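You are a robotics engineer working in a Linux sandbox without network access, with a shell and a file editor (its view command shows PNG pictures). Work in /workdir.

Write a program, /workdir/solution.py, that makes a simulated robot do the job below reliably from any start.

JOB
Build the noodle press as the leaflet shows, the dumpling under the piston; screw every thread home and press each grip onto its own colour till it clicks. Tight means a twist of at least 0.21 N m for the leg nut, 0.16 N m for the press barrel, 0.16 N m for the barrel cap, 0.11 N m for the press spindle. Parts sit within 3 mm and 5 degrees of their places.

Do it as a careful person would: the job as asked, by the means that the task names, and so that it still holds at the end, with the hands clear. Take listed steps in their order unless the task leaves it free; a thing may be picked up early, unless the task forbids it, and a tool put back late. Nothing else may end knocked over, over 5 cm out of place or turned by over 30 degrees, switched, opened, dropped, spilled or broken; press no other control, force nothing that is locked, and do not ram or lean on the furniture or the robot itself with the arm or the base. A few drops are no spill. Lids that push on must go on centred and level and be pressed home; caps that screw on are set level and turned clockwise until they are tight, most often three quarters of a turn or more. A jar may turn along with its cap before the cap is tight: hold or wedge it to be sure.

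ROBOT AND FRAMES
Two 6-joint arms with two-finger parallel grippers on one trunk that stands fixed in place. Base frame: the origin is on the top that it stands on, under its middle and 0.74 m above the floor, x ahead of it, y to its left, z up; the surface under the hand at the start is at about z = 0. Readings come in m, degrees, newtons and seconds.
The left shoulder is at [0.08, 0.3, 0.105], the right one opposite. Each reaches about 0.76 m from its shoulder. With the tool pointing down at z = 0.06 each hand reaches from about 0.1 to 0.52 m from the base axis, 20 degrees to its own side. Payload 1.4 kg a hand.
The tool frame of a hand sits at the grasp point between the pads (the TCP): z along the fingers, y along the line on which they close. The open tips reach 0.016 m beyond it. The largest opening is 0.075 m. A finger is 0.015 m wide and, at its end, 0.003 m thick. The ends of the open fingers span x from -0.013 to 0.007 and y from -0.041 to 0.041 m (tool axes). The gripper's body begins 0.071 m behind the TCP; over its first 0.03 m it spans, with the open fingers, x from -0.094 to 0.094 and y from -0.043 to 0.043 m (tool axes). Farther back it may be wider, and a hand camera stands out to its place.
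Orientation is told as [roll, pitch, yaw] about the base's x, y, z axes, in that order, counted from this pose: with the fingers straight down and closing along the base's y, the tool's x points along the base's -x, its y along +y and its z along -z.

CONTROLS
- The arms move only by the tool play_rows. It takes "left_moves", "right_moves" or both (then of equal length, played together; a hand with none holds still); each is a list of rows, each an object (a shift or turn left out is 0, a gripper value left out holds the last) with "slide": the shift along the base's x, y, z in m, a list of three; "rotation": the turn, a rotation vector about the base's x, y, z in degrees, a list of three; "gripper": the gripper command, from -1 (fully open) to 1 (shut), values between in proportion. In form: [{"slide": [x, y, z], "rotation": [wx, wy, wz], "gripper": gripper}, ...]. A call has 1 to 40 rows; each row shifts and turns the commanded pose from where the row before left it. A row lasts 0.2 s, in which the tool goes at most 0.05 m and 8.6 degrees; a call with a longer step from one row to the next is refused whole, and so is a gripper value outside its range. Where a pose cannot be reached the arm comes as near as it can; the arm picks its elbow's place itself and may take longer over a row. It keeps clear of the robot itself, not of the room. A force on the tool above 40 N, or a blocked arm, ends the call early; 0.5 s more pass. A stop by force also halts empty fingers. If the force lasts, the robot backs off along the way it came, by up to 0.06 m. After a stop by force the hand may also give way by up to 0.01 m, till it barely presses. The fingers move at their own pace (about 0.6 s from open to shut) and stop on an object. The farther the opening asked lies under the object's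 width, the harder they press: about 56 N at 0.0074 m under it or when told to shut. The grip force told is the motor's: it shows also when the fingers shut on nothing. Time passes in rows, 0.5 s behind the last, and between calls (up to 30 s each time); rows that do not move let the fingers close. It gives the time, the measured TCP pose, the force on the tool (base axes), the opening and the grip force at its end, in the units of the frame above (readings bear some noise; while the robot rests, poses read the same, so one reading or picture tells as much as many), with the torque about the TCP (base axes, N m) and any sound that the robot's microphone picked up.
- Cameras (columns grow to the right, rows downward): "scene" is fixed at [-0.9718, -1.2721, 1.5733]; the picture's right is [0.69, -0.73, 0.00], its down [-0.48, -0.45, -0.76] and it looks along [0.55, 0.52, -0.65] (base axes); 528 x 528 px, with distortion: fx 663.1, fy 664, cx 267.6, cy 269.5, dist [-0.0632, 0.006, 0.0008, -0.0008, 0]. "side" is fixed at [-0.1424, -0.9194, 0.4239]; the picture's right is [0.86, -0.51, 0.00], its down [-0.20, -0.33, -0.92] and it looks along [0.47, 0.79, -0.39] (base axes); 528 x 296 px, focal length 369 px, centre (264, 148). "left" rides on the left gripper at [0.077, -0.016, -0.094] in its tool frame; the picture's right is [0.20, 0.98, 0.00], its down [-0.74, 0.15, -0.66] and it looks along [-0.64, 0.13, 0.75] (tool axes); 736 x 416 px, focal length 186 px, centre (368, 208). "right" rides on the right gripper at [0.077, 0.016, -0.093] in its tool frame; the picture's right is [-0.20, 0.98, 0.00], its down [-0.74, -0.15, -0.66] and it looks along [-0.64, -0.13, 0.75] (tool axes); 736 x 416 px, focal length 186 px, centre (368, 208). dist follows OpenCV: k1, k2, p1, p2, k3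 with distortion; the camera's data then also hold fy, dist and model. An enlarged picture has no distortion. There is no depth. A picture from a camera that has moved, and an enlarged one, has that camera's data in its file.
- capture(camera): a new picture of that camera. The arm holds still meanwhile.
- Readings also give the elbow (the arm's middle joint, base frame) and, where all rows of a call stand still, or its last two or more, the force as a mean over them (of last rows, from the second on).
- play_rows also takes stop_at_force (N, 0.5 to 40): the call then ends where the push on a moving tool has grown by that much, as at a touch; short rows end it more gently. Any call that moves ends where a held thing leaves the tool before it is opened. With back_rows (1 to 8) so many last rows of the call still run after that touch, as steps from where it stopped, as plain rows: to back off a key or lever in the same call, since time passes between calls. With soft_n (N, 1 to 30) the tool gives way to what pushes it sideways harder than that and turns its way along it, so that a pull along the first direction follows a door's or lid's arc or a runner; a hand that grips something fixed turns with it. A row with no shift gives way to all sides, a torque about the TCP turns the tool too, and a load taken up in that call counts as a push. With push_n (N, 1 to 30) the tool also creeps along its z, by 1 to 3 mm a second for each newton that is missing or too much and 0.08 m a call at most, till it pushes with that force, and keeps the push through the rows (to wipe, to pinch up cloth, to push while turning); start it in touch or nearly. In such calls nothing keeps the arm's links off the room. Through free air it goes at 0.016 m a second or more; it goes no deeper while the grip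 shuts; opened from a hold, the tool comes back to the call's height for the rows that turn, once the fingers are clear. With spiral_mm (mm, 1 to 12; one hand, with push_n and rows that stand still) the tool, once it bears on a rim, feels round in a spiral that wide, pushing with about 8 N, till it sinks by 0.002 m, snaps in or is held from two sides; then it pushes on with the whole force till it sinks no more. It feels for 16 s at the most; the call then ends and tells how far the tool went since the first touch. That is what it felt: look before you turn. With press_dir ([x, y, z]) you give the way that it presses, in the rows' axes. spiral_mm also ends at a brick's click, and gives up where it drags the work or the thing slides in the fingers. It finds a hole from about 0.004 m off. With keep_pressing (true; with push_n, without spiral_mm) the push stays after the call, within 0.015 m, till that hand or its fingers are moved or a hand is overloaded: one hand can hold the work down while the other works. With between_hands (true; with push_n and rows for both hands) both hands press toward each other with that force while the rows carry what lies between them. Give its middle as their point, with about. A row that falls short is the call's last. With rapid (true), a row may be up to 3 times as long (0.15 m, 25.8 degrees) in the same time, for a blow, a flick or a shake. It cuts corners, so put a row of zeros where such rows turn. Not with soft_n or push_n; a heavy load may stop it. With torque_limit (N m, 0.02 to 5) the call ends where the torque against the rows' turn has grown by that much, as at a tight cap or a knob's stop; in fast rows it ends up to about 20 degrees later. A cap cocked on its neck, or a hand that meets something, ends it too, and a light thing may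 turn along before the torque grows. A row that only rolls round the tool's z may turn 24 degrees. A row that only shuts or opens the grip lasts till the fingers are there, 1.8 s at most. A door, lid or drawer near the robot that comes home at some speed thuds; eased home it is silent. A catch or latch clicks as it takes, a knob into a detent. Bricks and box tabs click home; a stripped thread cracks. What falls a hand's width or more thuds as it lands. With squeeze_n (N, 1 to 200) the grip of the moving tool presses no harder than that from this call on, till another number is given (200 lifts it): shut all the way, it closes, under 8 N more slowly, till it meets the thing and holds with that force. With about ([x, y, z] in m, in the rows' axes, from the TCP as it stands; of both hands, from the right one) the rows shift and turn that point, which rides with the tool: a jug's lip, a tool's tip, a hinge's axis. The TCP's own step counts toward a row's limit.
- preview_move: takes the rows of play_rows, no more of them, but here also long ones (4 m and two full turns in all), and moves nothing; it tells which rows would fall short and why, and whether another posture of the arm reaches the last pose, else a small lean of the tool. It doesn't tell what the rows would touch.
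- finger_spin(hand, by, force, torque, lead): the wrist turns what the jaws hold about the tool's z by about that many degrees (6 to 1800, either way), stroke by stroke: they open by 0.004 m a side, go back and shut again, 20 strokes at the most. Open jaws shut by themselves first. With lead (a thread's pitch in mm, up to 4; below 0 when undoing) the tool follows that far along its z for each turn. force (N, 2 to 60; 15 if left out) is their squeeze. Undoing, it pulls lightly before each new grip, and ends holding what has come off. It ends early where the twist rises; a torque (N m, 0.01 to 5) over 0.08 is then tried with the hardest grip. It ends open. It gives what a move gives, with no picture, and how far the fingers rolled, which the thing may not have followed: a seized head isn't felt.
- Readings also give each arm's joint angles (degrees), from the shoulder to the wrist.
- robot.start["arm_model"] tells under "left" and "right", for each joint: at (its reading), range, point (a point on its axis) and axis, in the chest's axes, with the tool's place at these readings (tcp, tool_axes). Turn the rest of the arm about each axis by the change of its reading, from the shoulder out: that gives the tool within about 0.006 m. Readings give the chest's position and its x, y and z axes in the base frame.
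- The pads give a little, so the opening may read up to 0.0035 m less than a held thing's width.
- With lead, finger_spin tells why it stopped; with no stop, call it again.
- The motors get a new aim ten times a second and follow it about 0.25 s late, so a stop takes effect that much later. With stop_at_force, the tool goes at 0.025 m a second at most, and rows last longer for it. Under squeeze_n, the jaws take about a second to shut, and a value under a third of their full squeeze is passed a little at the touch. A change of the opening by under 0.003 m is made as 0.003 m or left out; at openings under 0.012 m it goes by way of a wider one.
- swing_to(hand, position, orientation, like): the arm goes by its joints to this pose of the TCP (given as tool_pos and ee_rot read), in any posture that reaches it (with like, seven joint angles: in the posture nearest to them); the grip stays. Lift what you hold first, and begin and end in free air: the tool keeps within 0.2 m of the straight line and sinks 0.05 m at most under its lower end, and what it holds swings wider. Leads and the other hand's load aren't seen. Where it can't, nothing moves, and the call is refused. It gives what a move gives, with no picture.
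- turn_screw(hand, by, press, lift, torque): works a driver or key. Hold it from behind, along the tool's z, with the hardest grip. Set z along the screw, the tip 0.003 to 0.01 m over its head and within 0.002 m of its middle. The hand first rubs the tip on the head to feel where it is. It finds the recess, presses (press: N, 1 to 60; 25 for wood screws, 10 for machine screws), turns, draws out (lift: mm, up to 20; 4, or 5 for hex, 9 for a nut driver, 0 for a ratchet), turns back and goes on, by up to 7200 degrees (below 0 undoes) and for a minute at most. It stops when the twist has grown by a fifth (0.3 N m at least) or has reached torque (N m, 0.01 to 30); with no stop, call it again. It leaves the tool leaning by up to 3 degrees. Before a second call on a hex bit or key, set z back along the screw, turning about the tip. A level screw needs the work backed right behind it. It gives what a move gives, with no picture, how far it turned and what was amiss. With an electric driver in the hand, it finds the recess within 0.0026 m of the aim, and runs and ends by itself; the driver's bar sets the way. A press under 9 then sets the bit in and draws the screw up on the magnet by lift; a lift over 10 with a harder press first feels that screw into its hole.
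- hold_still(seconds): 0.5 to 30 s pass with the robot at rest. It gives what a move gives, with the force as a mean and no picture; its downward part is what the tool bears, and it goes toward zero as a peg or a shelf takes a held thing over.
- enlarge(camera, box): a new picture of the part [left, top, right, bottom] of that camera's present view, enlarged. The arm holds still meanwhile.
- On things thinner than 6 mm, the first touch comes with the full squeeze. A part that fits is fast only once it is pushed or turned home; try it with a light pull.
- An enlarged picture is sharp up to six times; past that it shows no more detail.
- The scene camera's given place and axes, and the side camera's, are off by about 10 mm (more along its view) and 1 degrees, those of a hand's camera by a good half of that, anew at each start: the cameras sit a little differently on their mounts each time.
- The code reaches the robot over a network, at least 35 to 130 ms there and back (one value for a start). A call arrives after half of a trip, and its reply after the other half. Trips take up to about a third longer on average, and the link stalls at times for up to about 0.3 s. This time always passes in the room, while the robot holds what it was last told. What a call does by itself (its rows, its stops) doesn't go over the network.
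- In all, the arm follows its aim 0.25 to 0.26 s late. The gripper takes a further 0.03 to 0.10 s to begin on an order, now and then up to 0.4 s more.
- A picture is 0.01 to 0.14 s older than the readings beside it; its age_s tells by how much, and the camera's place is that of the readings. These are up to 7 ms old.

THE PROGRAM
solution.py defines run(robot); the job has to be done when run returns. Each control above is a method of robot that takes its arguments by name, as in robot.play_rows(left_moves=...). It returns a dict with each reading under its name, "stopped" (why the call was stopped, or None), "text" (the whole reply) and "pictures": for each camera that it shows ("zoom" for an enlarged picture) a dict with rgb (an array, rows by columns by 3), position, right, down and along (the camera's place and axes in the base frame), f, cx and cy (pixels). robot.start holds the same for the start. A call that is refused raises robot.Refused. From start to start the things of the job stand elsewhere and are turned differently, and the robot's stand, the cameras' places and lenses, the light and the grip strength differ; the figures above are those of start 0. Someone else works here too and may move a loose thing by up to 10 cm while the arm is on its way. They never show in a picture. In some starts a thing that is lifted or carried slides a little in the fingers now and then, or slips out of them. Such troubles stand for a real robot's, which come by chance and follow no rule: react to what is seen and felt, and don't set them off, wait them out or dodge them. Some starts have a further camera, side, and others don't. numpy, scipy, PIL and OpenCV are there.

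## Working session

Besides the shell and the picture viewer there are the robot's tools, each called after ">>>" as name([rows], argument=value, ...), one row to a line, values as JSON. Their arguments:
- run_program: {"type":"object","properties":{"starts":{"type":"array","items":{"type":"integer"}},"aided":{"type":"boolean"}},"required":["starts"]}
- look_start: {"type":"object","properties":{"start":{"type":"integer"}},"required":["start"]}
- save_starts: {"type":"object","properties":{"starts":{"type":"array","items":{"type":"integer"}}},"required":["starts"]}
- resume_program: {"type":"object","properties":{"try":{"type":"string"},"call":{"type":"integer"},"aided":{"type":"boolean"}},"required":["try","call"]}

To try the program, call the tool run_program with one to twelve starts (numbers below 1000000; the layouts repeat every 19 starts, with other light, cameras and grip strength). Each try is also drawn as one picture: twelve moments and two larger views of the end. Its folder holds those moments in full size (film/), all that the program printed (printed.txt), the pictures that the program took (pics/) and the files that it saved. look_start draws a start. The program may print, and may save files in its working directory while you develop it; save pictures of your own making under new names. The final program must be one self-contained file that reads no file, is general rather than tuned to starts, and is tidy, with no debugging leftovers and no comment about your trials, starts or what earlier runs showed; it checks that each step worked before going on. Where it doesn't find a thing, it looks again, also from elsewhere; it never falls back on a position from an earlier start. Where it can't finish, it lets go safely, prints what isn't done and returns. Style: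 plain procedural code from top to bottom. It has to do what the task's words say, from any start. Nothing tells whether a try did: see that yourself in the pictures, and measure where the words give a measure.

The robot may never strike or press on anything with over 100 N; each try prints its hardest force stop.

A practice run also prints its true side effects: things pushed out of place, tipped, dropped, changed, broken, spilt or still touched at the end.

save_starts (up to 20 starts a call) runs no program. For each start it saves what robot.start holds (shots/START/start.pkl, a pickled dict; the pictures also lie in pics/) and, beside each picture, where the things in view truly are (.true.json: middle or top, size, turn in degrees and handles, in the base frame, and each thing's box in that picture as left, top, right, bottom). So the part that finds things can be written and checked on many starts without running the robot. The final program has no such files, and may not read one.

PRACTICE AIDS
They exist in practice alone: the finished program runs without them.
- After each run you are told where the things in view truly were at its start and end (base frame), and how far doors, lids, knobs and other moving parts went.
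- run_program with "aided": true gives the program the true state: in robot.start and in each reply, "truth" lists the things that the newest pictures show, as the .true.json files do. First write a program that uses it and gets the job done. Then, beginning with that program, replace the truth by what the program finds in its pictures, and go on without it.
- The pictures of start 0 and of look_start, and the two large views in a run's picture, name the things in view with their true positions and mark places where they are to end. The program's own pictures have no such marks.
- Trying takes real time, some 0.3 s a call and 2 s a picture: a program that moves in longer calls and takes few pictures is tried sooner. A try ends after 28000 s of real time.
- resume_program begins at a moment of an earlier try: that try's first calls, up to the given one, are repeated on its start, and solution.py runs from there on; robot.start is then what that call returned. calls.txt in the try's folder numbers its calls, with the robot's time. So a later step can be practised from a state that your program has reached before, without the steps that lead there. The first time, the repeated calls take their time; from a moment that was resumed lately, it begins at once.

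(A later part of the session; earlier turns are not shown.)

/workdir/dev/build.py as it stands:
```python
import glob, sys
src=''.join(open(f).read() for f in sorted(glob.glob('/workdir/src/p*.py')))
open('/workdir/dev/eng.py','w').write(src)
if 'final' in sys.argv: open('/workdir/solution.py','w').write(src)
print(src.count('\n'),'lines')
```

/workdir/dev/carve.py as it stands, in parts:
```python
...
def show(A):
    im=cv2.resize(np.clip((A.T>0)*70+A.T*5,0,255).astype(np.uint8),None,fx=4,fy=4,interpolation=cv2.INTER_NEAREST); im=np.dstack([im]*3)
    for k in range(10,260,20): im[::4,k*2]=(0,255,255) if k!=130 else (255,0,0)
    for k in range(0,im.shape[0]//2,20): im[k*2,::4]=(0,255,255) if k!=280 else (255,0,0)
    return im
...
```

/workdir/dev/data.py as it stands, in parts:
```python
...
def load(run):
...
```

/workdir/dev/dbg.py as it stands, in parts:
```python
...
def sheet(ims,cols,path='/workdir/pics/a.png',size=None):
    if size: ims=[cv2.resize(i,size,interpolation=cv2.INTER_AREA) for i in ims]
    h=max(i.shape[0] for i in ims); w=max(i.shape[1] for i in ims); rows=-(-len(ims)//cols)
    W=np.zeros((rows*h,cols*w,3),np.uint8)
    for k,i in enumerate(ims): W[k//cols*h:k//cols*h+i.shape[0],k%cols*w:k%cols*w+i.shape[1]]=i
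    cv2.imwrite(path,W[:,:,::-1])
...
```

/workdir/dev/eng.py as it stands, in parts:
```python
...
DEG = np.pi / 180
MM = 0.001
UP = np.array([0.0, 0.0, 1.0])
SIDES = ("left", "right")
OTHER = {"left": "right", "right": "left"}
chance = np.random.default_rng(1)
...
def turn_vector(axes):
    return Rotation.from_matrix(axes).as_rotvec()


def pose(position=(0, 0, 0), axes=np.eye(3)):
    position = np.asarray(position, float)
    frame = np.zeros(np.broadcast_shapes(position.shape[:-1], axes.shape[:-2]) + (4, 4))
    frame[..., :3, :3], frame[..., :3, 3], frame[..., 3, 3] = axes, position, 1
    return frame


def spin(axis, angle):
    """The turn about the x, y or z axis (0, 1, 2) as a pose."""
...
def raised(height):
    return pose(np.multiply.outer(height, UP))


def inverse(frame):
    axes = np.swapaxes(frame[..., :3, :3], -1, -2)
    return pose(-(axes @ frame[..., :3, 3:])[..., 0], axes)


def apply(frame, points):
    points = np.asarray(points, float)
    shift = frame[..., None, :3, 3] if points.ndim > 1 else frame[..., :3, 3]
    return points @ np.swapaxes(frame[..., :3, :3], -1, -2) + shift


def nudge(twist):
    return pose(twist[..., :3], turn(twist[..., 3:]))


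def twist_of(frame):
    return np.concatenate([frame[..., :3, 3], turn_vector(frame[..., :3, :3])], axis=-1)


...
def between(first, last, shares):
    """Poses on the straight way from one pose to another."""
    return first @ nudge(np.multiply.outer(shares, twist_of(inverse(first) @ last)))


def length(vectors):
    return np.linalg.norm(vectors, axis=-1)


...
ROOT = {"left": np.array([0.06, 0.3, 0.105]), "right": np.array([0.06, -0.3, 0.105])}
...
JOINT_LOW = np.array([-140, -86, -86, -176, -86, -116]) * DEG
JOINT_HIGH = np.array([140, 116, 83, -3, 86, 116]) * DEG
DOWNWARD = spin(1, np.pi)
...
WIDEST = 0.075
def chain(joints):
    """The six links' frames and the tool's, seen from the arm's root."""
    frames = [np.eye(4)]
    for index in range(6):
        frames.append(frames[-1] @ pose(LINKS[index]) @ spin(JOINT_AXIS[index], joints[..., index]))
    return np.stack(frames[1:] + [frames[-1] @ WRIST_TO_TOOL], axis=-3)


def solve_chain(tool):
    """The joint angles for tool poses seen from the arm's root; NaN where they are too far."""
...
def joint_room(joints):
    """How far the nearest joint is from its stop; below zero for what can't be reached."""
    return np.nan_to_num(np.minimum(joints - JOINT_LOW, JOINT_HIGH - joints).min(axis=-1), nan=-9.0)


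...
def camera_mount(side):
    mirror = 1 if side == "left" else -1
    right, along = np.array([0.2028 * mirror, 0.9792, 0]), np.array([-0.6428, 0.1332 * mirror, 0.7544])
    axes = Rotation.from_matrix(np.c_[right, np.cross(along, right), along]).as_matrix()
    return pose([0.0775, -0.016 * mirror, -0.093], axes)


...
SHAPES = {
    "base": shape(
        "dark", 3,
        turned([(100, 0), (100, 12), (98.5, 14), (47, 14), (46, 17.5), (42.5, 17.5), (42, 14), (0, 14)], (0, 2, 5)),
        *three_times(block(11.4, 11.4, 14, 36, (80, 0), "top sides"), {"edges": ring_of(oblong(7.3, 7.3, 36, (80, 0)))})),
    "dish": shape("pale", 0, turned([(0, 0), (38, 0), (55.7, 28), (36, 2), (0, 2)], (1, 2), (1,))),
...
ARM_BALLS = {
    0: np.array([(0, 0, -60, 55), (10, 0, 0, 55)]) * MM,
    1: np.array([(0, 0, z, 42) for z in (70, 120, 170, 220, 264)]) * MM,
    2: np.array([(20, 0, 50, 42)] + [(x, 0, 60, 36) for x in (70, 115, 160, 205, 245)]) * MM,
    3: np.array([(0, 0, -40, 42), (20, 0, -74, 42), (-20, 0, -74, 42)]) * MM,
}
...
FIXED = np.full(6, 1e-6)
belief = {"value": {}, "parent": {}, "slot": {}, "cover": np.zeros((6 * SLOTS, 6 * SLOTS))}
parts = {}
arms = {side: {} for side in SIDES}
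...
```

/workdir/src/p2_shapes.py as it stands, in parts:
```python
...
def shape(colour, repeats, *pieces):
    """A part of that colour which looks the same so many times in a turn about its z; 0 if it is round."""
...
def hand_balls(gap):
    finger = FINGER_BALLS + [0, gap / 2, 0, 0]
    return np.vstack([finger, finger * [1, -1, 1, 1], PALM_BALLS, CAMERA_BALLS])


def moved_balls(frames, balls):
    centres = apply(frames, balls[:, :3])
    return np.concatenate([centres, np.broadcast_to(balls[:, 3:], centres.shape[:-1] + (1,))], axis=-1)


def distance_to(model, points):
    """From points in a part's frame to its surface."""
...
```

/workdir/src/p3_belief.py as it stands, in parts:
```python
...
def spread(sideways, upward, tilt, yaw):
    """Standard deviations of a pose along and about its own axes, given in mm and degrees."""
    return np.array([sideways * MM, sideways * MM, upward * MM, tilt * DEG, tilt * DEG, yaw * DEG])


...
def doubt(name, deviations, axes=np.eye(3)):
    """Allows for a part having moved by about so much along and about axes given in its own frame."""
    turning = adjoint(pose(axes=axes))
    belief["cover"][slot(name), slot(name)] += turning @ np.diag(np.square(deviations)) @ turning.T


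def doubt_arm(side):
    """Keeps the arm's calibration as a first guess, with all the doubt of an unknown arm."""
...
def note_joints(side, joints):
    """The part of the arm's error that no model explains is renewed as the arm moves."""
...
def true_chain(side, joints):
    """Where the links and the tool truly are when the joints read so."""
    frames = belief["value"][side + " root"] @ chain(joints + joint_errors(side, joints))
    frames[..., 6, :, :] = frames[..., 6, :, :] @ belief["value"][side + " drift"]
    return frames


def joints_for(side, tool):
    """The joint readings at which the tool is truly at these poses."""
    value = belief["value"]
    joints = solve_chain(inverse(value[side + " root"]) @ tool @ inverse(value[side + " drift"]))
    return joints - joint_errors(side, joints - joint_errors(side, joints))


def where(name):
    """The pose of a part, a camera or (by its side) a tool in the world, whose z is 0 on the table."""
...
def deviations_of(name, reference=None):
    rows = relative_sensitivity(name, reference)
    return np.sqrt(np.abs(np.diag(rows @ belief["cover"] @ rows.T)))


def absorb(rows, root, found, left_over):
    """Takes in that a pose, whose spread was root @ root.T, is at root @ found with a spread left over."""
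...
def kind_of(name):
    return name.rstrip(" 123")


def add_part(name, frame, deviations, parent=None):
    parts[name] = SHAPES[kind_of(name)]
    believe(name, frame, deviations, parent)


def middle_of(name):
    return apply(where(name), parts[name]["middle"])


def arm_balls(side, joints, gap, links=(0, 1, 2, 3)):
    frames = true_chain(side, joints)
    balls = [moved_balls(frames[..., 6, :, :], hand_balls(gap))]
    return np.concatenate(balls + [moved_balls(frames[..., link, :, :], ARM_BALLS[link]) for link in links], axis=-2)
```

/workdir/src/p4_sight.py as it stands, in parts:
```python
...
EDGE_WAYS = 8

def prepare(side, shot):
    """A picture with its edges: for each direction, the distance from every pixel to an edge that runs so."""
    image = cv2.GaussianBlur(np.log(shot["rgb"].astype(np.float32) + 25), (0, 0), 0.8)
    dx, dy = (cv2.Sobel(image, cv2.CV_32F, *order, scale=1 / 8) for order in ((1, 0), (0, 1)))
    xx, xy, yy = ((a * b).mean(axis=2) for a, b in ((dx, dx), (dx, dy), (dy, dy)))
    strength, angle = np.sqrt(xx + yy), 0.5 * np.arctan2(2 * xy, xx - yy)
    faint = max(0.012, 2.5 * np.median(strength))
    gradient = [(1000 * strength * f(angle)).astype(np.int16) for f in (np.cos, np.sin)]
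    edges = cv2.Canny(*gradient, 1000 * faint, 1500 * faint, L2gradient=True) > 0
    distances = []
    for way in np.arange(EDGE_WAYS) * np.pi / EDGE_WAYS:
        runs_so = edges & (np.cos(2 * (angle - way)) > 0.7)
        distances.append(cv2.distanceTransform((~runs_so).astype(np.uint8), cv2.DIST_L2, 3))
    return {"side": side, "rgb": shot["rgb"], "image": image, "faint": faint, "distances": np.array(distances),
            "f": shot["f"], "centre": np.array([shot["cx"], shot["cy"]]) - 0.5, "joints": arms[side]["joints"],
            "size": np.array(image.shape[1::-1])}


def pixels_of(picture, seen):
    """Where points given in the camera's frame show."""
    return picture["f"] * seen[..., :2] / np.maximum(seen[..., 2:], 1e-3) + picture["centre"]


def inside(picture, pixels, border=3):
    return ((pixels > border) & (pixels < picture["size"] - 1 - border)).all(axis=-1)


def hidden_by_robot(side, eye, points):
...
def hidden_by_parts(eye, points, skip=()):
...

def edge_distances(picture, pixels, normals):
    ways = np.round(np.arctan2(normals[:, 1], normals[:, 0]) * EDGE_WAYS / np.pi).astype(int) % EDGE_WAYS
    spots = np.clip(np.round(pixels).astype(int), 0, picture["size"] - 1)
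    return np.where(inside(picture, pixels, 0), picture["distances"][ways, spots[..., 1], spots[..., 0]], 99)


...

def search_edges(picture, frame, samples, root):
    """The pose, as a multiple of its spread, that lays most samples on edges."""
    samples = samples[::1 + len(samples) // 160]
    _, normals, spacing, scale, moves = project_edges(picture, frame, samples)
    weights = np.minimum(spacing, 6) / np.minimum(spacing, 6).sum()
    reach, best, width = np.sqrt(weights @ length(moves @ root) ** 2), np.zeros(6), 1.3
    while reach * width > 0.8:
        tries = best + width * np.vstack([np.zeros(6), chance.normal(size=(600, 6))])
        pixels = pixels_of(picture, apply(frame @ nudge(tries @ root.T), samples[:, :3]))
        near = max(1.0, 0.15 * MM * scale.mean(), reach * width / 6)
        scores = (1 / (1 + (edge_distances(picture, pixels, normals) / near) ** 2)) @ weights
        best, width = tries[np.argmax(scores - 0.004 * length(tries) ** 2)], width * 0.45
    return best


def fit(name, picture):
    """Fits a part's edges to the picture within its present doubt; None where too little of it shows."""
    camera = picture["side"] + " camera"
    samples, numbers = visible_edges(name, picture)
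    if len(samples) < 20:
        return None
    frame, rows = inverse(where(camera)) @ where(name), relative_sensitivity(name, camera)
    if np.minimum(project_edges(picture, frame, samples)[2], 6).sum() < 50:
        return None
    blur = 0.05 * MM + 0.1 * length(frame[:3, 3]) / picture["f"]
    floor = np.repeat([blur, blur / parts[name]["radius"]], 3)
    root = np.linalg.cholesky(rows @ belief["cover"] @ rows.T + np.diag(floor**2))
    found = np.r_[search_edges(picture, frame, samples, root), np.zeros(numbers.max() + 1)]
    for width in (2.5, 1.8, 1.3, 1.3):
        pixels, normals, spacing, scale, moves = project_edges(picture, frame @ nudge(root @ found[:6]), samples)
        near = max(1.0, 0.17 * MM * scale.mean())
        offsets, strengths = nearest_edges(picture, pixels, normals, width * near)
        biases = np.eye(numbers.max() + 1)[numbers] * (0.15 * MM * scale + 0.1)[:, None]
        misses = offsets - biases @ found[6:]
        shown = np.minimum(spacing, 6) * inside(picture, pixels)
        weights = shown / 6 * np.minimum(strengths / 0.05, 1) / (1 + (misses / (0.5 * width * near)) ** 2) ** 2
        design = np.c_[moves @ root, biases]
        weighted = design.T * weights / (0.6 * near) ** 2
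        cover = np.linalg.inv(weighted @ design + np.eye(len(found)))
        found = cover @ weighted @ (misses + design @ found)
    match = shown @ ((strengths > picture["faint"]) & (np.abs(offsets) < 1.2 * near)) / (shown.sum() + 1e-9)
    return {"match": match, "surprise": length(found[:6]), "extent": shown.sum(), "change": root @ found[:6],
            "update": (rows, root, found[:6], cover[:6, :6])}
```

View /workdir/pics/a.png

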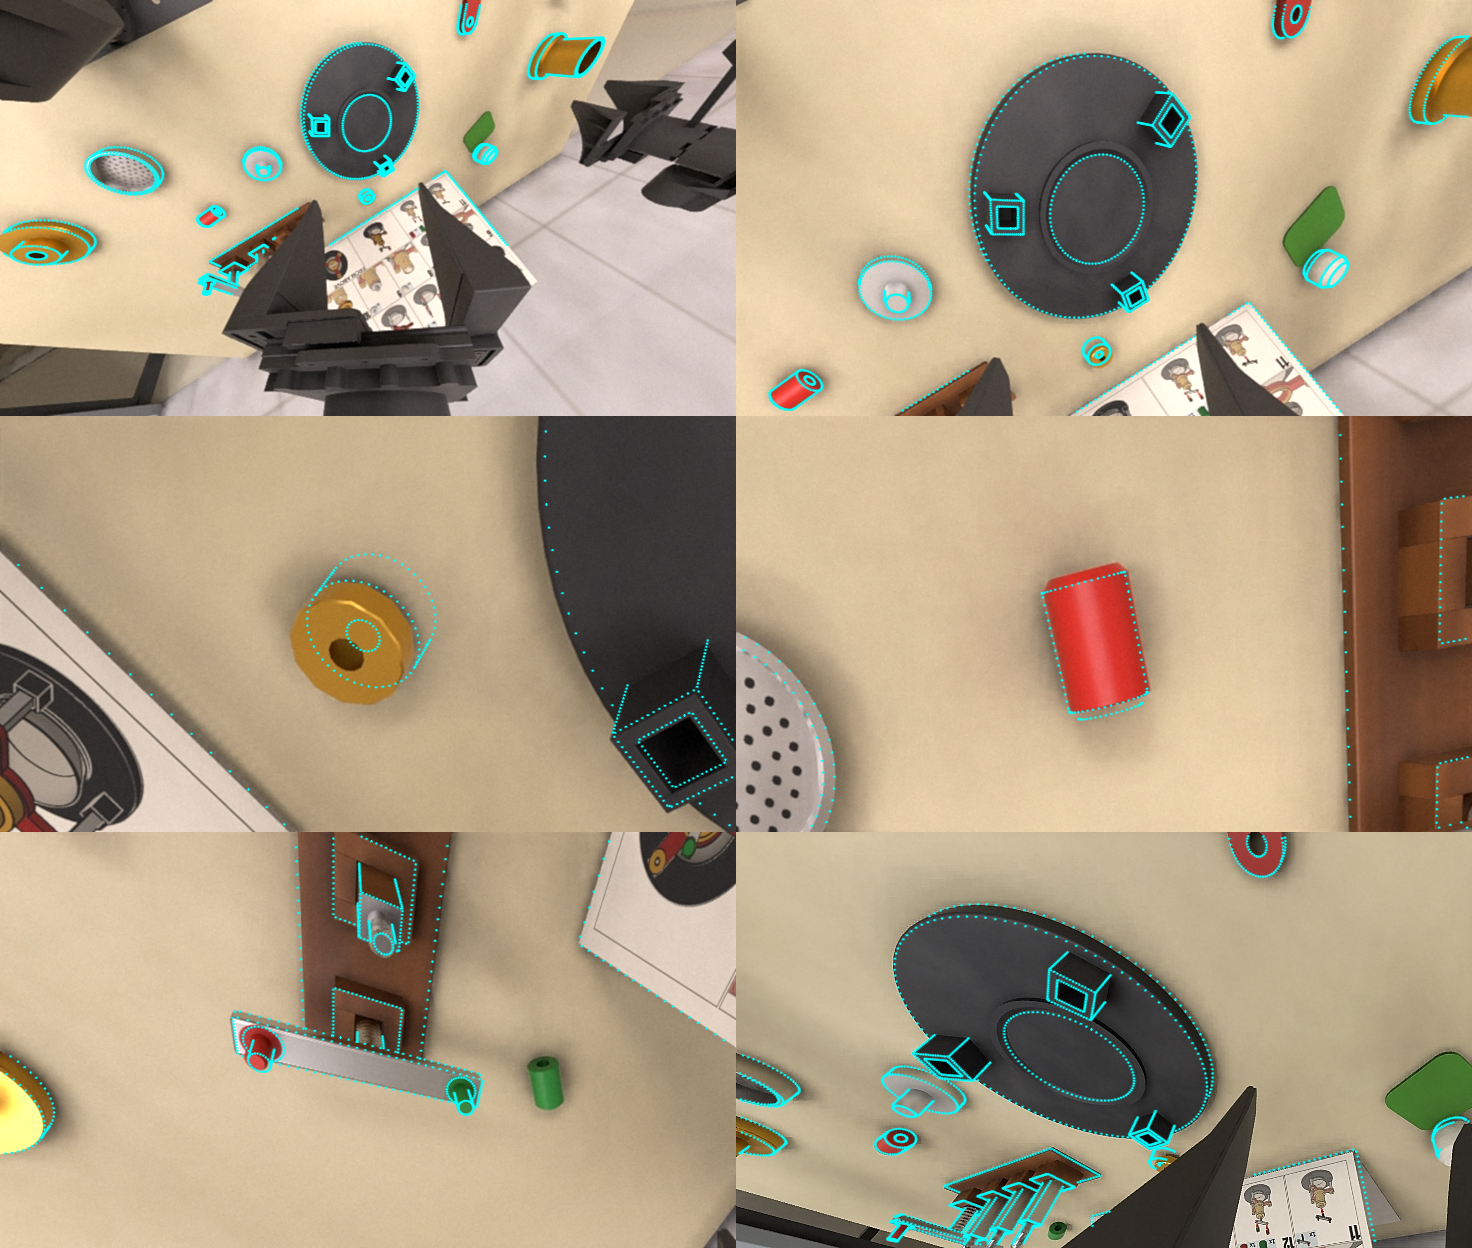

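```bash
cd /workdir/dev; cat > t4.py <<'E'
from dbg import *
def colours(rgb,table=None):
    im=np.log(cv2.GaussianBlur(rgb,(0,0),0.8).astype(np.float32)+6)
    f=np.dstack([im[...,0]-im[...,1],im[...,1]-im[...,2],im.mean(2)])
    return f
ims=[]
for n,s in((8,'left'),(9,'right'),(14,'left'),(13,'right'),(6,'left'),(4,'left'),(17,'right'),(5,'right')):
    p=pickle.load(open(f'/workdir/shots/{n}/start.pkl','rb'))['pictures'][s]
    f=colours(p['rgb']); tab=np.median(f[20:150,220:520].reshape(-1,3),0); print(n,tab)
    a,b,l=np.moveaxis(f-tab,-1,0)
    out=np.zeros_like(p['rgb'])+100
    out[(b<-0.1)&(l>-.6)]=(255,255,255)
    out[(l<-.6)&(b<0.0)]=(0,0,0)
    out[(b>0.4)&(a>-.1)]=(255,200,0)
    out[(a>0.3)&(b>0.08)&(b<1.3*a)]=(140,70,20)
    out[(a>0.35)&(b<0.08)]=(255,0,0)
    out[(a<-0.3)]=(0,255,0)
    ims+=[p['rgb'][:300],out[:300]]
sheet(ims,4,size=(470,192))
E
python t4.py
```

```text
8 [0.    0.168 4.784]
9 [0.052 0.145 5.074]
14 [0.034 0.05  4.272]
13 [0.029 0.165 4.919]
6 [0.048 0.17  5.032]
4 [0.088 0.209 4.817]
17 [0.067 0.169 5.081]
5 [0.059 0.194 5.112]
```

View /workdir/pics/a.png

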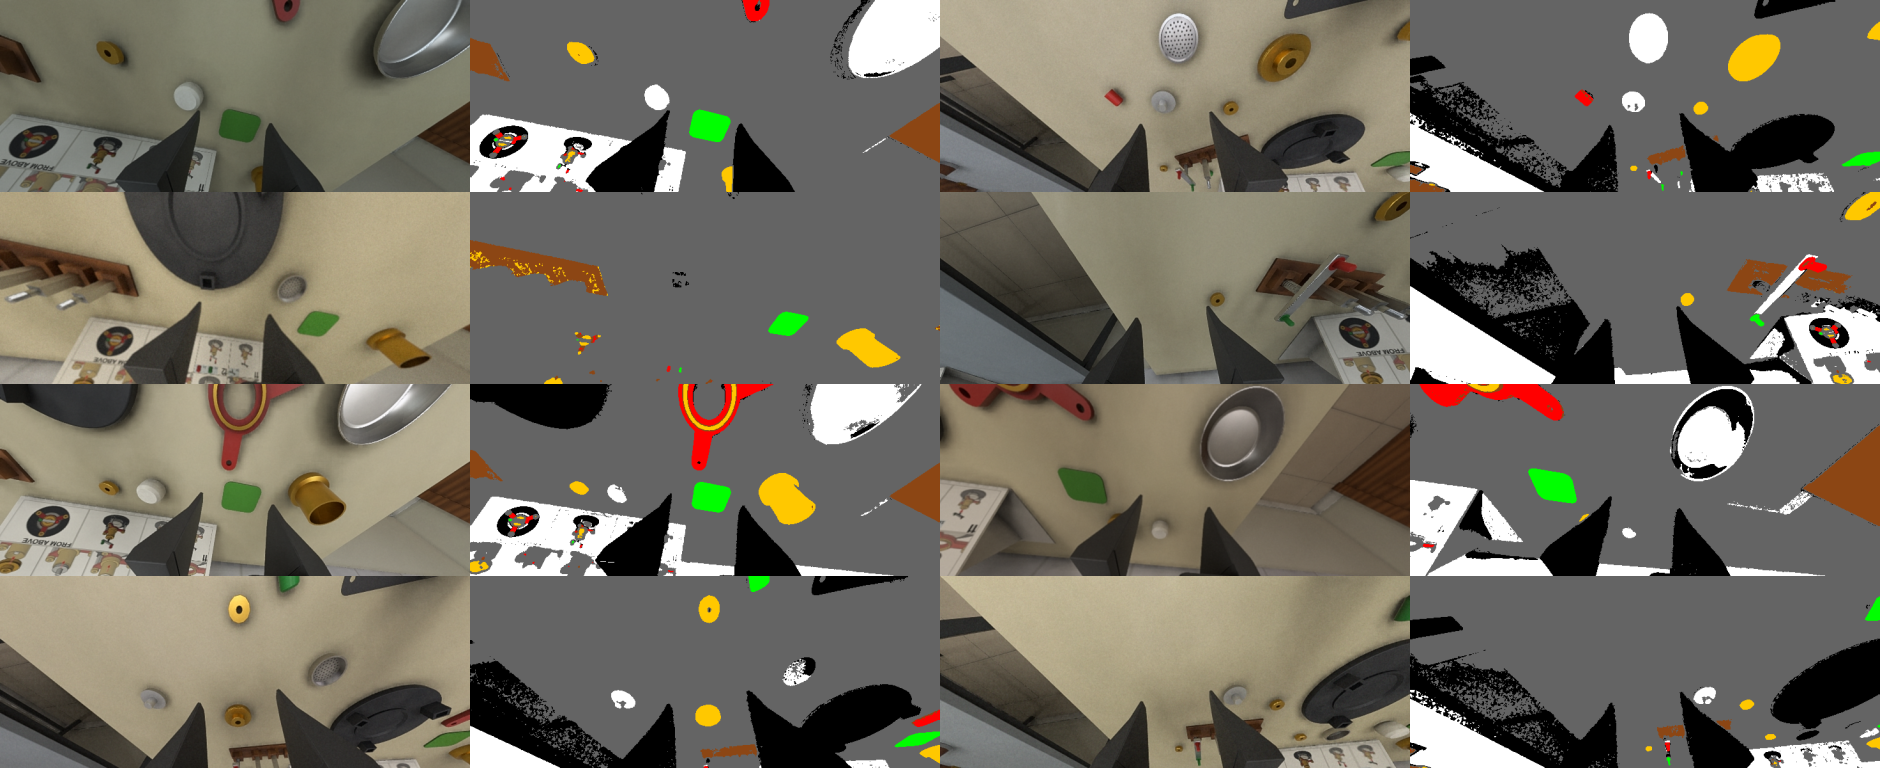

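```bash
cd /workdir/src; python - <<'E'
import re
s=open('p4_sight.py').read()
s=s.replace('''def prepare(side, shot):
    """A picture with its edges: for each direction, the distance from every pixel to an edge that runs so."""
    image = cv2.GaussianBlur(np.log(shot["rgb"].astype(np.float32) + 25), (0, 0), 0.8)
''','''def hues(rgb):
    """For each pixel: how much redder than green, greener than blue and how bright it is."""
    red, green, blue = np.moveaxis(np.log(cv2.GaussianBlur(rgb, (0, 0), 0.8).astype(np.float32) + 6), -1, 0)
    return np.dstack([red - green, green - blue, (red + green + blue) / 3])


def colour_masks(rgb, table):
    warm, yellow, bright = np.moveaxis(hues(rgb) - table, -1, 0)
    red, green = (warm > 0.35) & (yellow < 0.08), warm < -0.3
    brown = (warm > 0.3) & (yellow < 1.3 * warm) & ~red
    brass = (yellow > 0.4) & ~brown & ~green
    strong = red | green | brown | brass
    dark = (bright < -0.7) & (yellow < 0) & ~strong
    return {"red": red, "green": green, "brown": brown, "brass": brass, "dark": dark, "warm": red | brown | brass,
            "pale": ((yellow < -0.08) | dark | (bright > 0.3)) & ~strong}


def prepare(side, shot):
    """A picture with its colours and, for each direction, the distance from every pixel to an edge that runs so."""
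    image = cv2.GaussianBlur(np.log(shot["rgb"].astype(np.float32) + 25), (0, 0), 0.8)
''')
s=s.replace('''            "f": shot["f"], "centre": np.array([shot["cx"], shot["cy"]]) - 0.5, "joints": arms[side]["joints"],
            "size": np.array(image.shape[1::-1])}''','''            "f": shot["f"], "centre": np.array([shot["cx"], shot["cy"]]) - 0.5, "size": np.array(image.shape[1::-1]),
            "masks": colour_masks(shot["rgb"], arms[side]["table"])}''')
s=s.replace('''def edge_distances(picture, pixels, normals):
    ways = np.round(np.arctan2(normals[:, 1], normals[:, 0]) * EDGE_WAYS / np.pi).astype(int) % EDGE_WAYS
    spots = np.clip(np.round(pixels).astype(int), 0, picture["size"] - 1)
    return np.where(inside(picture, pixels, 0), picture["distances"][ways, spots[..., 1], spots[..., 0]], 99)
''','''def spots_of(picture, pixels):
    spots = np.clip(np.round(pixels).astype(int), 0, picture["size"] - 1)
    return spots[..., 1], spots[..., 0]


def colour_distances(picture, colour):
    """How far each pixel lies off that colour; pale and dark things mirror the room, so any colour may be theirs."""
    if colour in ("pale", "dark"):
        return np.zeros(picture["size"][::-1], np.float32)
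    mask = picture["masks"]["green" if colour == "green" else "warm"]
    return np.maximum(cv2.distanceTransform((~mask).astype(np.uint8), cv2.DIST_L2, 3) - 2, 0)


def edge_distances(picture, pixels, normals, off_colour):
    ways = np.round(np.arctan2(normals[:, 1], normals[:, 0]) * EDGE_WAYS / np.pi).astype(int) % EDGE_WAYS
    spots = spots_of(picture, pixels)
    return np.where(inside(picture, pixels, 0), picture["distances"][(ways, *spots)] + off_colour[spots], 99)
''')
s=s.replace('def search_edges(picture, frame, samples, root):','def search_edges(picture, frame, samples, root, off_colour):')
s=s.replace('''        scores = (1 / (1 + (edge_distances(picture, pixels, normals) / near) ** 2)) @ weights
''','''        scores = 1 / (1 + (edge_distances(picture, pixels, normals, off_colour) / near) ** 2) @ weights
        scores -= 0.5 * (off_colour[spots_of(picture, pixels)] > near) @ weights
''')
s=s.replace('''    found = np.r_[search_edges(picture, frame, samples, root), np.zeros(numbers.max() + 1)]
''','''    off_colour = colour_distances(picture, parts[name]["colour"])
    found = np.r_[search_edges(picture, frame, samples, root, off_colour), np.zeros(numbers.max() + 1)]
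''')
s=s.replace('''        biases = np.eye''','''        strengths *= off_colour[spots_of(picture, pixels + offsets[:, None] * normals)] < near
        biases = np.eye''')
s+='''

def fit_loosely(name, picture, deviations):
    """A fit that allows for the part having shifted; its "loosened" tells the doubt that it needs."""
    before = belief["cover"].copy()
    doubt(name, deviations, where(name)[:3, :3].T)
    result = fit(name, picture)
    loosened, belief["cover"] = belief["cover"], before
    return result and result | {"loosened": loosened}


def track(name, picture):
    """Corrects the belief by one part in one picture and tells how well it matched; None if it doesn't show."""
    result = fit(name, picture)
    if result is None:
        return None
    if (result["match"] < 0.6 or result["surprise"] > 4.5) and result["extent"] > 150:
        loose = fit_loosely(name, picture, spread(3, 0.3, 0.3, 1.5) if belief["parent"][name] is None else spread(2, 2, 2, 2))
        needed = result["match"] + (0.15 if result["surprise"] < 4.5 else -0.03)
        if loose and loose["match"] > max(needed, 0.5):
            result, belief["cover"] = loose, loose["loosened"]
    if result["match"] > (0.4 if result["extent"] > 200 else 0.6) and result["surprise"] < 5.5:
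        absorb(*result["update"])
    return result["match"]


def track_all(picture, first=()):
    """Tracks the named parts, then the others from the largest in the picture down."""
    eye = where(picture["side"] + " camera")[:3, 3]
    others = [name for name in parts if parts[name]["edges"] and name not in first]
    others.sort(key=lambda name: (name in ("leaflet", "rack"), length(middle_of(name) - eye) / parts[name]["radius"]))
    return {name: track(name, picture) for name in [*first, *others]}
'''
open('p4_sight.py','w').write(s)
E
cat > p5_motion.py <<'E'


# ---------------------------------------------------------------- moving

TRAVEL_ROOM = 0.018
rig = {}


def read_tool(reply, side):
    axes = Rotation.from_euler("xyz", reply[side + "_ee_rot"], degrees=True).as_matrix()
    return pose(reply[side + "_tool_pos"] - ROOT[side], axes) @ DOWNWARD


def note_reading(reply):
    for side in SIDES:
        arms[side]["read"] = read_tool(reply, side)
        arms[side]["gap"] = reply[side + "_finger_gap"]
        arms[side]["force"] = np.array(reply[side + "_wrist_force"])
        note_joints(side, solve_chain(arms[side]["read"]))


def order(control, **arguments):
    reply = getattr(rig["robot"], control)(**arguments)
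    if "left_tool_pos" in reply:
        note_reading(reply)
    return reply


def held_by(side):
    return [name for name in parts if belief["parent"][name] == side]


def rows_through(side, tools, pace):
    """Rows along a fine path of read poses, at that share of the full speed, easing in and out."""
    tools = np.concatenate([arms[side]["command"][None], tools])
    steps = twist_of(inverse(tools[:-1]) @ tools[1:])
    efforts = np.r_[0, np.cumsum(np.maximum(length(steps[:, :3]) / 0.048, length(steps[:, 3:]) / (8.3 * DEG)) + 1e-9)]
    count = int(np.ceil(efforts[-1] / pace + (1 if efforts[-1] > 0.6 * pace else 0)))
    shares = np.r_[0.5, np.ones(count - 2), 0.5] if count > 1 else np.ones(1)
    marks = np.interp(np.cumsum(shares) / shares.sum() * efforts[-1], efforts, np.arange(len(tools)))
    rows, last = [], tools[0]
    for mark in marks:
        index = min(int(mark), len(steps) - 1)
        tool = tools[index] @ nudge((mark - index) * steps[index])
        rows.append({"slide": (tool[:3, 3] - last[:3, 3]).tolist(),
                     "rotation": (turn_vector(tool[:3, :3] @ last[:3, :3].T) / DEG).tolist()})
        last = tool
    return rows


def play(side, joints, pace=1.0, rest=1, **options):
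    """Sends the arm through these joint readings; tells why it was stopped, if it was."""
    tools = chain(np.atleast_2d(joints))[:, 6]
    if np.isnan(tools).any():
        return "out of reach"
    rows = rows_through(side, tools, pace) + [{"slide": [0, 0, 0]}] * rest
    for first in range(0, len(rows), 40):
        stopped = order("play_rows", **{side + "_moves": rows[first:first + 40]}, **options)["stopped"]
        if stopped:
            arms[side]["command"] = arms[side]["read"]
            return stopped
    arms[side]["command"] = tools[-1]
    return None


def slide_to(side, tool, pace=0.5, **options):
    """Takes the tool straight to a true pose."""
    return play(side, joints_for(side, between(where(side), tool, np.linspace(0, 1, 13)[1:])), pace, **options)


def set_gap(side, gap, **options):
    value = float(np.clip(1 - 2 * gap / WIDEST, -1, 1))
    return order("play_rows", **{side + "_moves": [{"gripper": value}]}, **options)


def clearance(side, joints, gap, load=None, skip=()):
    """The least distance between the arm, with a load of balls in its tool's frame, and anything else."""
    reachable = joint_room(joints) > 0
    result = np.full(reachable.shape, -1.0)
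    if not reachable.any():
        return result
    balls = arm_balls(side, joints[reachable], gap, links=(3, 2, 1))
    hand = len(hand_balls(gap))
    if load is not None:
        balls = np.concatenate([moved_balls(true_chain(side, joints[reachable])[:, 6], load), balls], axis=1)
        hand += len(load)
    centres, radii = balls[..., :3], balls[..., 3]
    wall = where("leaflet")[0, 3] + 0.19 if "leaflet" in parts else 0.6
    gaps = np.minimum(centres[..., 2], wall - centres[..., 0])
    for name, model in parts.items():
        if name not in skip and belief["parent"][name] != side:
            frame = where(name)
            near = length(centres - apply(frame, model["middle"])) < model["radius"] + radii + 0.035
            if near.any():
                gaps[near] = np.minimum(gaps[near], distance_to(model, apply(inverse(frame), centres[near])))
    other = arm_balls(OTHER[side], arms[OTHER[side]]["joints"], arms[OTHER[side]]["gap"])
    other = other[other[:, 3] > 0.004]
    for ball in other[(length(other[:, None, :3] - centres[:, ::8].reshape(-1, 3)) < 0.2).any(axis=1)]:
        gaps = np.minimum(gaps, length(centres - ball[:3]) - ball[3] - 0.02)
    own = true_chain(side, joints[reachable])
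    for link, link_balls in ((0, ARM_BALLS[0]), (1, ARM_BALLS[1][:3])):
        for ball in np.moveaxis(moved_balls(own[:, link], link_balls), 1, 0):
            gaps[:, :hand] = np.minimum(gaps[:, :hand], length(centres[:, :hand] - ball[:, None, :3]) - ball[:, 3:])
    result[reachable] = np.minimum((gaps - radii).min(axis=1), 0.035)
    return result


def load_balls(name, in_hand):
    samples = np.vstack(parts[name]["edges"])[::8, :3]
    points = apply(in_hand, np.vstack([parts[name]["corners"][::2], samples]))
    return np.c_[points, np.zeros(len(points))]


def load_of(side):
    return load_balls(held_by(side)[0], belief["value"][held_by(side)[0]]) if held_by(side) else None


def joint_line(first, last):
    return np.linspace(first, last, 2 + int(length((last - first) * [1, 1, 1, 0.6, 0.6, 0.4]) / 0.025))


def plan_way(side, goal):
    """Corners, in joint readings, of a free way to the goal; None where none is found."""
    start, gap, load = arms[side]["joints"], arms[side]["gap"], load_of(side)
    ends = np.array([start, goal])
    slack = clearance(side, np.clip(ends, JOINT_LOW + 1e-3, JOINT_HIGH - 1e-3), gap, load) - MM

    def free(first, last):
        joints = np.clip(joint_line(first, last), JOINT_LOW + 1e-3, JOINT_HIGH - 1e-3)
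        needed = np.minimum(TRAVEL_ROOM, (slack + 0.03 * length(joints[:, None] - ends)).min(axis=1))
        return all((clearance(side, joints[some], gap, load) >= needed[some]).all()
                   for some in (slice(None, None, 5), slice(None)))

    if free(start, goal):
        return [start, goal]
    vias = start + (goal - start) * chance.uniform(-0.1, 1.1, (500, 1))
    vias += (chance.normal(size=(500, 6)) * [0.25, 0.35, 0.35, 0.4, 0.3, 0.3] + [0, -0.3, -0.1, 0, 0, 0]) * chance.uniform(0.2, 1.5, (500, 1))
    vias = vias[(joint_room(vias) > 4 * DEG) & (clearance(side, vias, gap, load) > TRAVEL_ROOM + 0.005)]
    vias = vias[np.argsort(length(vias - start) + length(vias - goal))]
    from_start, to_goal = [], []
    for via in vias[:120]:
        leaves, arrives = free(start, via), free(via, goal)
        if leaves and arrives:
            return [start, via, goal]
        pairs = [(via, late) for late in to_goal] if leaves else [(early, via) for early in from_start] if arrives else []
        for early, late in pairs[:4]:
            if free(early, late):
                return [start, early, late, goal]
        (from_start if leaves else to_goal if arrives else []).append(via)
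    return None


def travel(side, goal):
    """Takes the arm around all known things to these joint readings; tells whether it arrived."""
    corners = plan_way(side, goal)
    if corners is None:
        return False
    for first, last in zip(corners, corners[1:]):
        if play(side, joint_line(first, last)[1:], 0.75 if held_by(side) else 1.0, rest=0):
            return False
    return length(arms[side]["joints"] - goal) < 6 * DEG
E
cat > p6_finding.py <<'E'


# ---------------------------------------------------------------- looking and finding

LOOSE_PARTS = ("base", "rack", "plate", "dish", "barrel", "cap", "die", "piston", "dumpling",
               "nut 1", "nut 2", "nut 3", "red grip", "green grip")
SURVEY = (  # inward swing, reach and height of the tool, its outward tilt, side tilt and roll
    (38, 0.27, 0.24, 22, 0, 0), (15, 0.30, 0.27, 28, 15, 45), (50, 0.33, 0.22, 18, -18, -45), (95, 0.17, 0.17, 4, 0, 0),
    (35, 0.18, 0.17, 4, 18, 10), (-15, 0.28, 0.25, 24, -15, -10), (-65, 0.27, 0.24, 20, 0, 25), (-45, 0.19, 0.17, 4, 0, -40))


def photograph(side):
    shot = order("capture", camera=side)["pictures"][side]
    if "table" not in arms[side]:
        arms[side]["table"] = table_colour(side, shot)
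    return prepare(side, shot)


def close_up(side, points, margin=1.25):
    """An enlarged picture that holds these world points; None where they are out of view."""
    wide = {"f": 186, "centre": np.array([367.5, 207.5]), "size": np.array([736, 416])}
    seen = apply(inverse(where(side + " camera")), points)
    pixels = np.clip(pixels_of(wide, seen[seen[:, 2] > 0.02]), -40, wide["size"] + 40)
    if not inside(wide, pixels).any():
        return None
    low, high = pixels.min(axis=0), pixels.max(axis=0)
    half = wide["size"] / 2 * np.clip(margin * ((high - low) / wide["size"]).max(), 1 / 6, 0.9)
    centre = np.clip((low + high) / 2, half, wide["size"] - half)
    box = [int(value) for value in np.r_[centre - half, centre + half]]
    return prepare(side, order("enlarge", camera=side, box=box)["pictures"]["zoom"])


def corners_of(name):
    return apply(where(name), parts[name]["corners"])


def ground_under(side, f, centre, pixels, height=0.0):
    """Where the rays through these pixels meet a level plane; far away for those that don't."""
    camera = where(side + " camera")
    rays = np.concatenate([(pixels - centre) / f, np.ones(pixels.shape[:-1] + (1,))], axis=-1) @ camera[:3, :3].T
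    return camera[:3, 3] + rays * (camera[2, 3] - height) / np.maximum(-rays[..., 2:], 0.05)


def in_work_area(points):
    return (points[..., 0] > -0.1) & (points[..., 0] < 0.68) & (np.abs(points[..., 1]) < 0.8)


def coarse_pixels(rgb):
    rows, columns = np.mgrid[2:rgb.shape[0]:4, 2:rgb.shape[1]:4]
    return np.dstack([columns, rows])


def table_colour(side, shot):
    pixels = coarse_pixels(shot["rgb"]).reshape(-1, 2)
    ground = ground_under(side, shot["f"], np.array([shot["cx"], shot["cy"]]), pixels)
    colours = hues(shot["rgb"])[pixels[:, 1], pixels[:, 0]]
    colours = colours[(ground[:, 0] > 0.1) & (ground[:, 0] < 0.45) & (np.abs(ground[:, 1]) < 0.45)]
    return np.median(colours[colours[:, 2] > np.percentile(colours[:, 2], 90) - 0.6], axis=0)


def open_view(picture, skip=()):
    """The pixels that show neither the robot nor a known part."""
    side, pixels = picture["side"], coarse_pixels(picture["rgb"])
    ground = ground_under(side, picture["f"], picture["centre"], pixels.reshape(-1, 2), -0.002)
    eye = where(side + " camera")[:3, 3]
    covered = hidden_by_robot(side, eye, ground) | hidden_by_parts(eye, ground, skip)
    covered |= (np.abs(ground[:, 0] - 0.06) < 0.04) & (np.abs(np.abs(ground[:, 1]) - 0.3) < 0.105)
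    covered = cv2.resize(covered.reshape(pixels.shape[:2]).astype(np.uint8), picture["size"], interpolation=cv2.INTER_NEAREST)
    return cv2.dilate(covered, np.ones((5, 5))) == 0


def silhouette(model, frame, picture):
    mask = np.zeros(picture["size"][::-1], np.uint8)
    seen = inverse(where(picture["side"] + " camera")) @ frame
    for hull in model["hulls"]:
        pixels = np.clip(pixels_of(picture, apply(seen, hull)), -4000, 4000)
        cv2.fillConvexPoly(mask, cv2.convexHull((pixels * 4).astype(np.int32)), 1, shift=2)
    return mask


def resting_poses(name, fallen):
    """The ways in which a part can lie on a level top, with the middle of the part over the origin."""
    model = SHAPES[kind_of(name)]
    tips = [90] if "grip" in name else [0]
    if fallen and name not in ("base", "rack"):
        tips = [0, 180] if name in ("plate", "dish") else [90] if name == "spindle" else [0, 90, 180]
    poses = []
    for tip in tips:
        frame = spin(0, tip * DEG) @ pose(-model["middle"])
        frame = raised(-apply(frame, model["corners"])[:, 2].min()) @ frame
        period = 360 if tip == 90 else 360 / model["repeats"] if model["repeats"] else 1
        poses += [(tip, spin(2, yaw * DEG) @ frame) for yaw in np.arange(0, period, 15)]
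    return poses


def match_blob(name, picture, blob, view, fallen):
    """How well the part's outline can cover a blob of pixels, and the pose at which it does."""
    model, side = SHAPES[kind_of(name)], picture["side"]
    moments = cv2.moments(blob, True)
    middle = np.array([moments["m10"], moments["m01"]]) / moments["m00"]
    best = (0.0, None, 0)
    for tip, frame in resting_poses(name, fallen):
        height = apply(frame, model["middle"])[2]
        ground = ground_under(side, picture["f"], picture["centre"], middle, height)
        frame, overlap = pose(ground - height * UP) @ frame, 0.0
        for _ in range(3):
            drawn = silhouette(model, frame, picture) & view
            own = cv2.moments(drawn, True)
            if not 0.4 < own["m00"] / moments["m00"] < 3:
                break
            shared = cv2.countNonZero(drawn & blob)
            overlap = shared / (own["m00"] + moments["m00"] - shared)
            best = max(best, (overlap, frame, tip), key=lambda one: one[0])
            own_middle = np.array([own["m10"], own["m01"]]) / own["m00"]
            frame = pose(ground - ground_under(side, picture["f"], picture["centre"], own_middle, height)) @ frame
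    return best


def blobs_of(picture, colour, view):
    mask = picture["masks"][colour].astype(np.uint8) & view
    mask = cv2.morphologyEx(cv2.morphologyEx(mask, cv2.MORPH_CLOSE, np.ones((3, 3))), cv2.MORPH_OPEN, np.ones((3, 3)))
    for contour in cv2.findContours(mask, cv2.RETR_EXTERNAL, cv2.CHAIN_APPROX_SIMPLE)[0]:
        ground = ground_under(picture["side"], picture["f"], picture["centre"], contour[:, 0].mean(axis=0), 0.015)
        near = length(ground - where(picture["side"] + " camera")[:3, 3]) < 0.6
        if cv2.contourArea(contour) > 25 and near and in_work_area(ground) and ("leaflet" in parts or ground[0] < 0.44):
            yield cv2.drawContours(np.zeros_like(mask), [contour], 0, 1, -1) & view


def try_part(name, frame, tip, picture, fallen):
    """Fits a part that is not yet known, starting at a guessed pose, and leaves the belief as it was."""
    before = belief["cover"].copy()
    add_part(name, frame, FIXED)
    sideways = 1000 * deviations_of(picture["side"] + " camera")[3:].max() * 0.3 + 2 + 40 * parts[name]["radius"]
    uneven = (6, 6) if fallen else (1.5, 5) if name == "dumpling" else (0.05, 0.05)
    doubt(name, spread(sideways, *uneven, 7), frame[:3, :3].T)
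    result = fit(name, picture)
    result = result and result | {"name": name, "frame": frame, "loosened": belief["cover"]}
    del parts[name]
    belief["cover"] = before
    return result


def spot_parts(picture, wanted, fallen=False):
    """Looks for these parts by colour and outline, and takes in those that a close-up bears out."""
    side = picture["side"]
    for colour in ("dark", "brown", "red", "brass", "green", "pale"):
        missing = [name for name in wanted if name not in parts and SHAPES[kind_of(name)]["colour"] == colour]
        view = open_view(picture).astype(np.uint8) if missing else None
        for blob in blobs_of(picture, colour, view) if missing else ():
            names = {kind_of(name): name for name in missing[::-1] if name not in parts}.values()
            guesses = [(name, *match_blob(name, picture, blob, view, fallen)) for name in names]
            guesses = [guess for guess in guesses if guess[1] > 0.45]
            if not guesses:
                continue
            name, _, frame, _ = max(guesses, key=lambda guess: guess[1])
            zoomed = close_up(side, apply(frame, SHAPES[kind_of(name)]["corners"]), 1.5) or picture
            results = []
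            for name, _, frame, tip in guesses:
                middle = pose(apply(frame, SHAPES[kind_of(name)]["middle"]))
                for yaw in (0, np.pi) if tip == 90 or name == "rack" else (0,):
                    results.append(try_part(name, middle @ spin(2, yaw) @ inverse(middle) @ frame, tip, zoomed, fallen))
            best = max(filter(None, results), key=lambda result: result["match"], default=None)
            if best and best["match"] > 0.55 and best["extent"] > 150:
                add_part(best["name"], best["frame"], FIXED)
                belief["cover"] = best["loosened"]
                absorb(*best["update"])
                track(best["name"], picture)


def spot_leaflet(picture):
    """Finds the leaflet by its foot: bare table in front of it and beside it, white paper behind."""
    side = picture["side"]
    x, y = np.meshgrid(np.arange(0.36, 0.76, 0.004), np.arange(-0.8, 0.8, 0.004), indexing="ij")
    ground = np.dstack([x, y, 0 * x])
    pixels = pixels_of(picture, apply(inverse(where(side + " camera")), ground))
    spots = spots_of(picture, pixels)
    seen = inside(picture, pixels) & open_view(picture)[spots]
    paper = seen * np.where((picture["masks"]["pale"] & ~picture["masks"]["dark"])[spots], 1, -1)
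    pattern = np.zeros((14, 127), np.float32)
    pattern[:7], pattern[7:, :10], pattern[7:, -10:], pattern[7:, 10:-10] = -1, -1, -1, 1
    scores = cv2.matchTemplate(paper.astype(np.float32), pattern, cv2.TM_CCORR)
    hits = cv2.matchTemplate((paper > 0).astype(np.float32), np.maximum(pattern, 0), cv2.TM_CCORR)
    row, column = np.unravel_index(np.argmax(np.where(hits > 200, scores, 0)), scores.shape)
    if hits[row, column] > 200 and scores[row, column] > 0.4 * pattern.size:
        add_part("leaflet", pose(ground[row + 7, column + 63]), spread(12, 1, 0.5, 1.5))
        if (track("leaflet", picture) or 0) < 0.5:
            del parts["leaflet"]


def survey_joints(side, swing, reach, height, tilt, side_tilt, roll):
    inward = -DEG if side == "left" else DEG
    tool = pose(ROOT[side] * [1, 1, 0]) @ spin(2, swing * inward) @ pose([reach, 0, height])
    return joints_for(side, tool @ spin(1, -tilt * DEG) @ spin(0, side_tilt * inward) @ spin(2, roll * inward) @ DOWNWARD)
E
cat > ../dev/t5.py <<'E'
from dbg import *
for s in SIDES: doubt_arm(s); arms[s]['gap']=.075; note_joints(s,np.array([0,.4,-.2,-.2,0,0]))
add_part('pole',pose(),FIXED)
for s in SIDES:
    for v in SURVEY:
        q=survey_joints(s,*v); C=true_chain(s,q)[6]@camera_mount(s)
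        print(s,v,np.round(q/DEG),'%.0f'%(joint_room(q)/DEG),clearance(s,q[None],.075),C[:3,3],C[:3,2])
E
cd ../dev; python build.py; python t5.py
```

```text
1099 lines
left (38, 0.27, 0.24, 22, 0, 0) [-38.  -6.  -7. -10.  -0.   0.] 7 [0.035] [0.179 0.187 0.297] [ 0.774 -0.436 -0.459]
left (15, 0.3, 0.27, 28, 15, 45) [-12.  -5. -13. -10. -16. -48.] 7 [0.035] [0.275 0.311 0.308] [ 0.615 -0.727 -0.303]
left (50, 0.33, 0.22, 18, -18, -45) [-54.   7. -15.  -9.  19.  49.] 6 [0.035] [0.162 0.036 0.271] [ 0.907  0.093 -0.41 ]
left (95, 0.17, 0.17, 4, 0, 0) [-95. -15.  17.  -6.  -0.  -0.] 3 [-0.013] [0.037 0.216 0.257] [ 0.072 -0.703 -0.708]
left (35, 0.18, 0.17, 4, 18, 10) [-23. -12.  15.  -4. -18. -22.] 1 [0.035] [0.153 0.267 0.253] [ 0.454 -0.58  -0.676]
left (-15, 0.28, 0.25, 24, -15, -10) [  7.  -4. -11.  -8.  18.  18.] 5 [0.035] [0.247 0.296 0.295] [ 0.689  0.629 -0.36 ]
left (-65, 0.27, 0.24, 20, 0, 25) [ 61.  -5.  -8.  -8.   1. -21.] 5 [0.035] [0.114 0.458 0.301] [ 0.5    0.714 -0.49 ]
left (-45, 0.19, 0.17, 4, 0, -40) [ 53. -13.  15.  -6.  -1.  32.] 3 [0.035] [0.199 0.351 0.259] [-0.04   0.688 -0.724]
right (38, 0.27, 0.24, 22, 0, 0) [ 38.  -6.  -7. -10.   0.  -0.] 7 [0.035] [ 0.179 -0.187  0.297] [ 0.774  0.436 -0.459]
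right (15, 0.3, 0.27, 28, 15, 45) [ 12.  -5. -13. -10.  16.  48.] 7 [0.035] [ 0.275 -0.311  0.308] [ 0.615  0.727 -0.303]
right (50, 0.33, 0.22, 18, -18, -45) [ 54.   7. -15.  -9. -19. -49.] 6 [0.035] [ 0.162 -0.036  0.271] [ 0.907 -0.093 -0.41 ]
right (95, 0.17, 0.17, 4, 0, 0) [ 95. -15.  17.  -6.   0.   0.] 3 [-0.013] [ 0.037 -0.216  0.257] [ 0.072  0.703 -0.708]
right (35, 0.18, 0.17, 4, 18, 10) [ 23. -12.  15.  -4.  18.  22.] 1 [0.035] [ 0.153 -0.267  0.253] [ 0.454  0.58  -0.676]
right (-15, 0.28, 0.25, 24, -15, -10) [ -7.  -4. -11.  -8. -18. -18.] 5 [0.035] [ 0.247 -0.296  0.295] [ 0.689 -0.629 -0.36 ]
right (-65, 0.27, 0.24, 20, 0, 25) [-61.  -5.  -8.  -8.  -1.  21.] 5 [0.035] [ 0.114 -0.458  0.301] [ 0.5   -0.714 -0.49 ]
right (-45, 0.19, 0.17, 4, 0, -40) [-53. -13.  15.  -6.   1. -32.] 3 [0.035] [ 0.199 -0.351  0.259] [-0.04  -0.688 -0.724]
```

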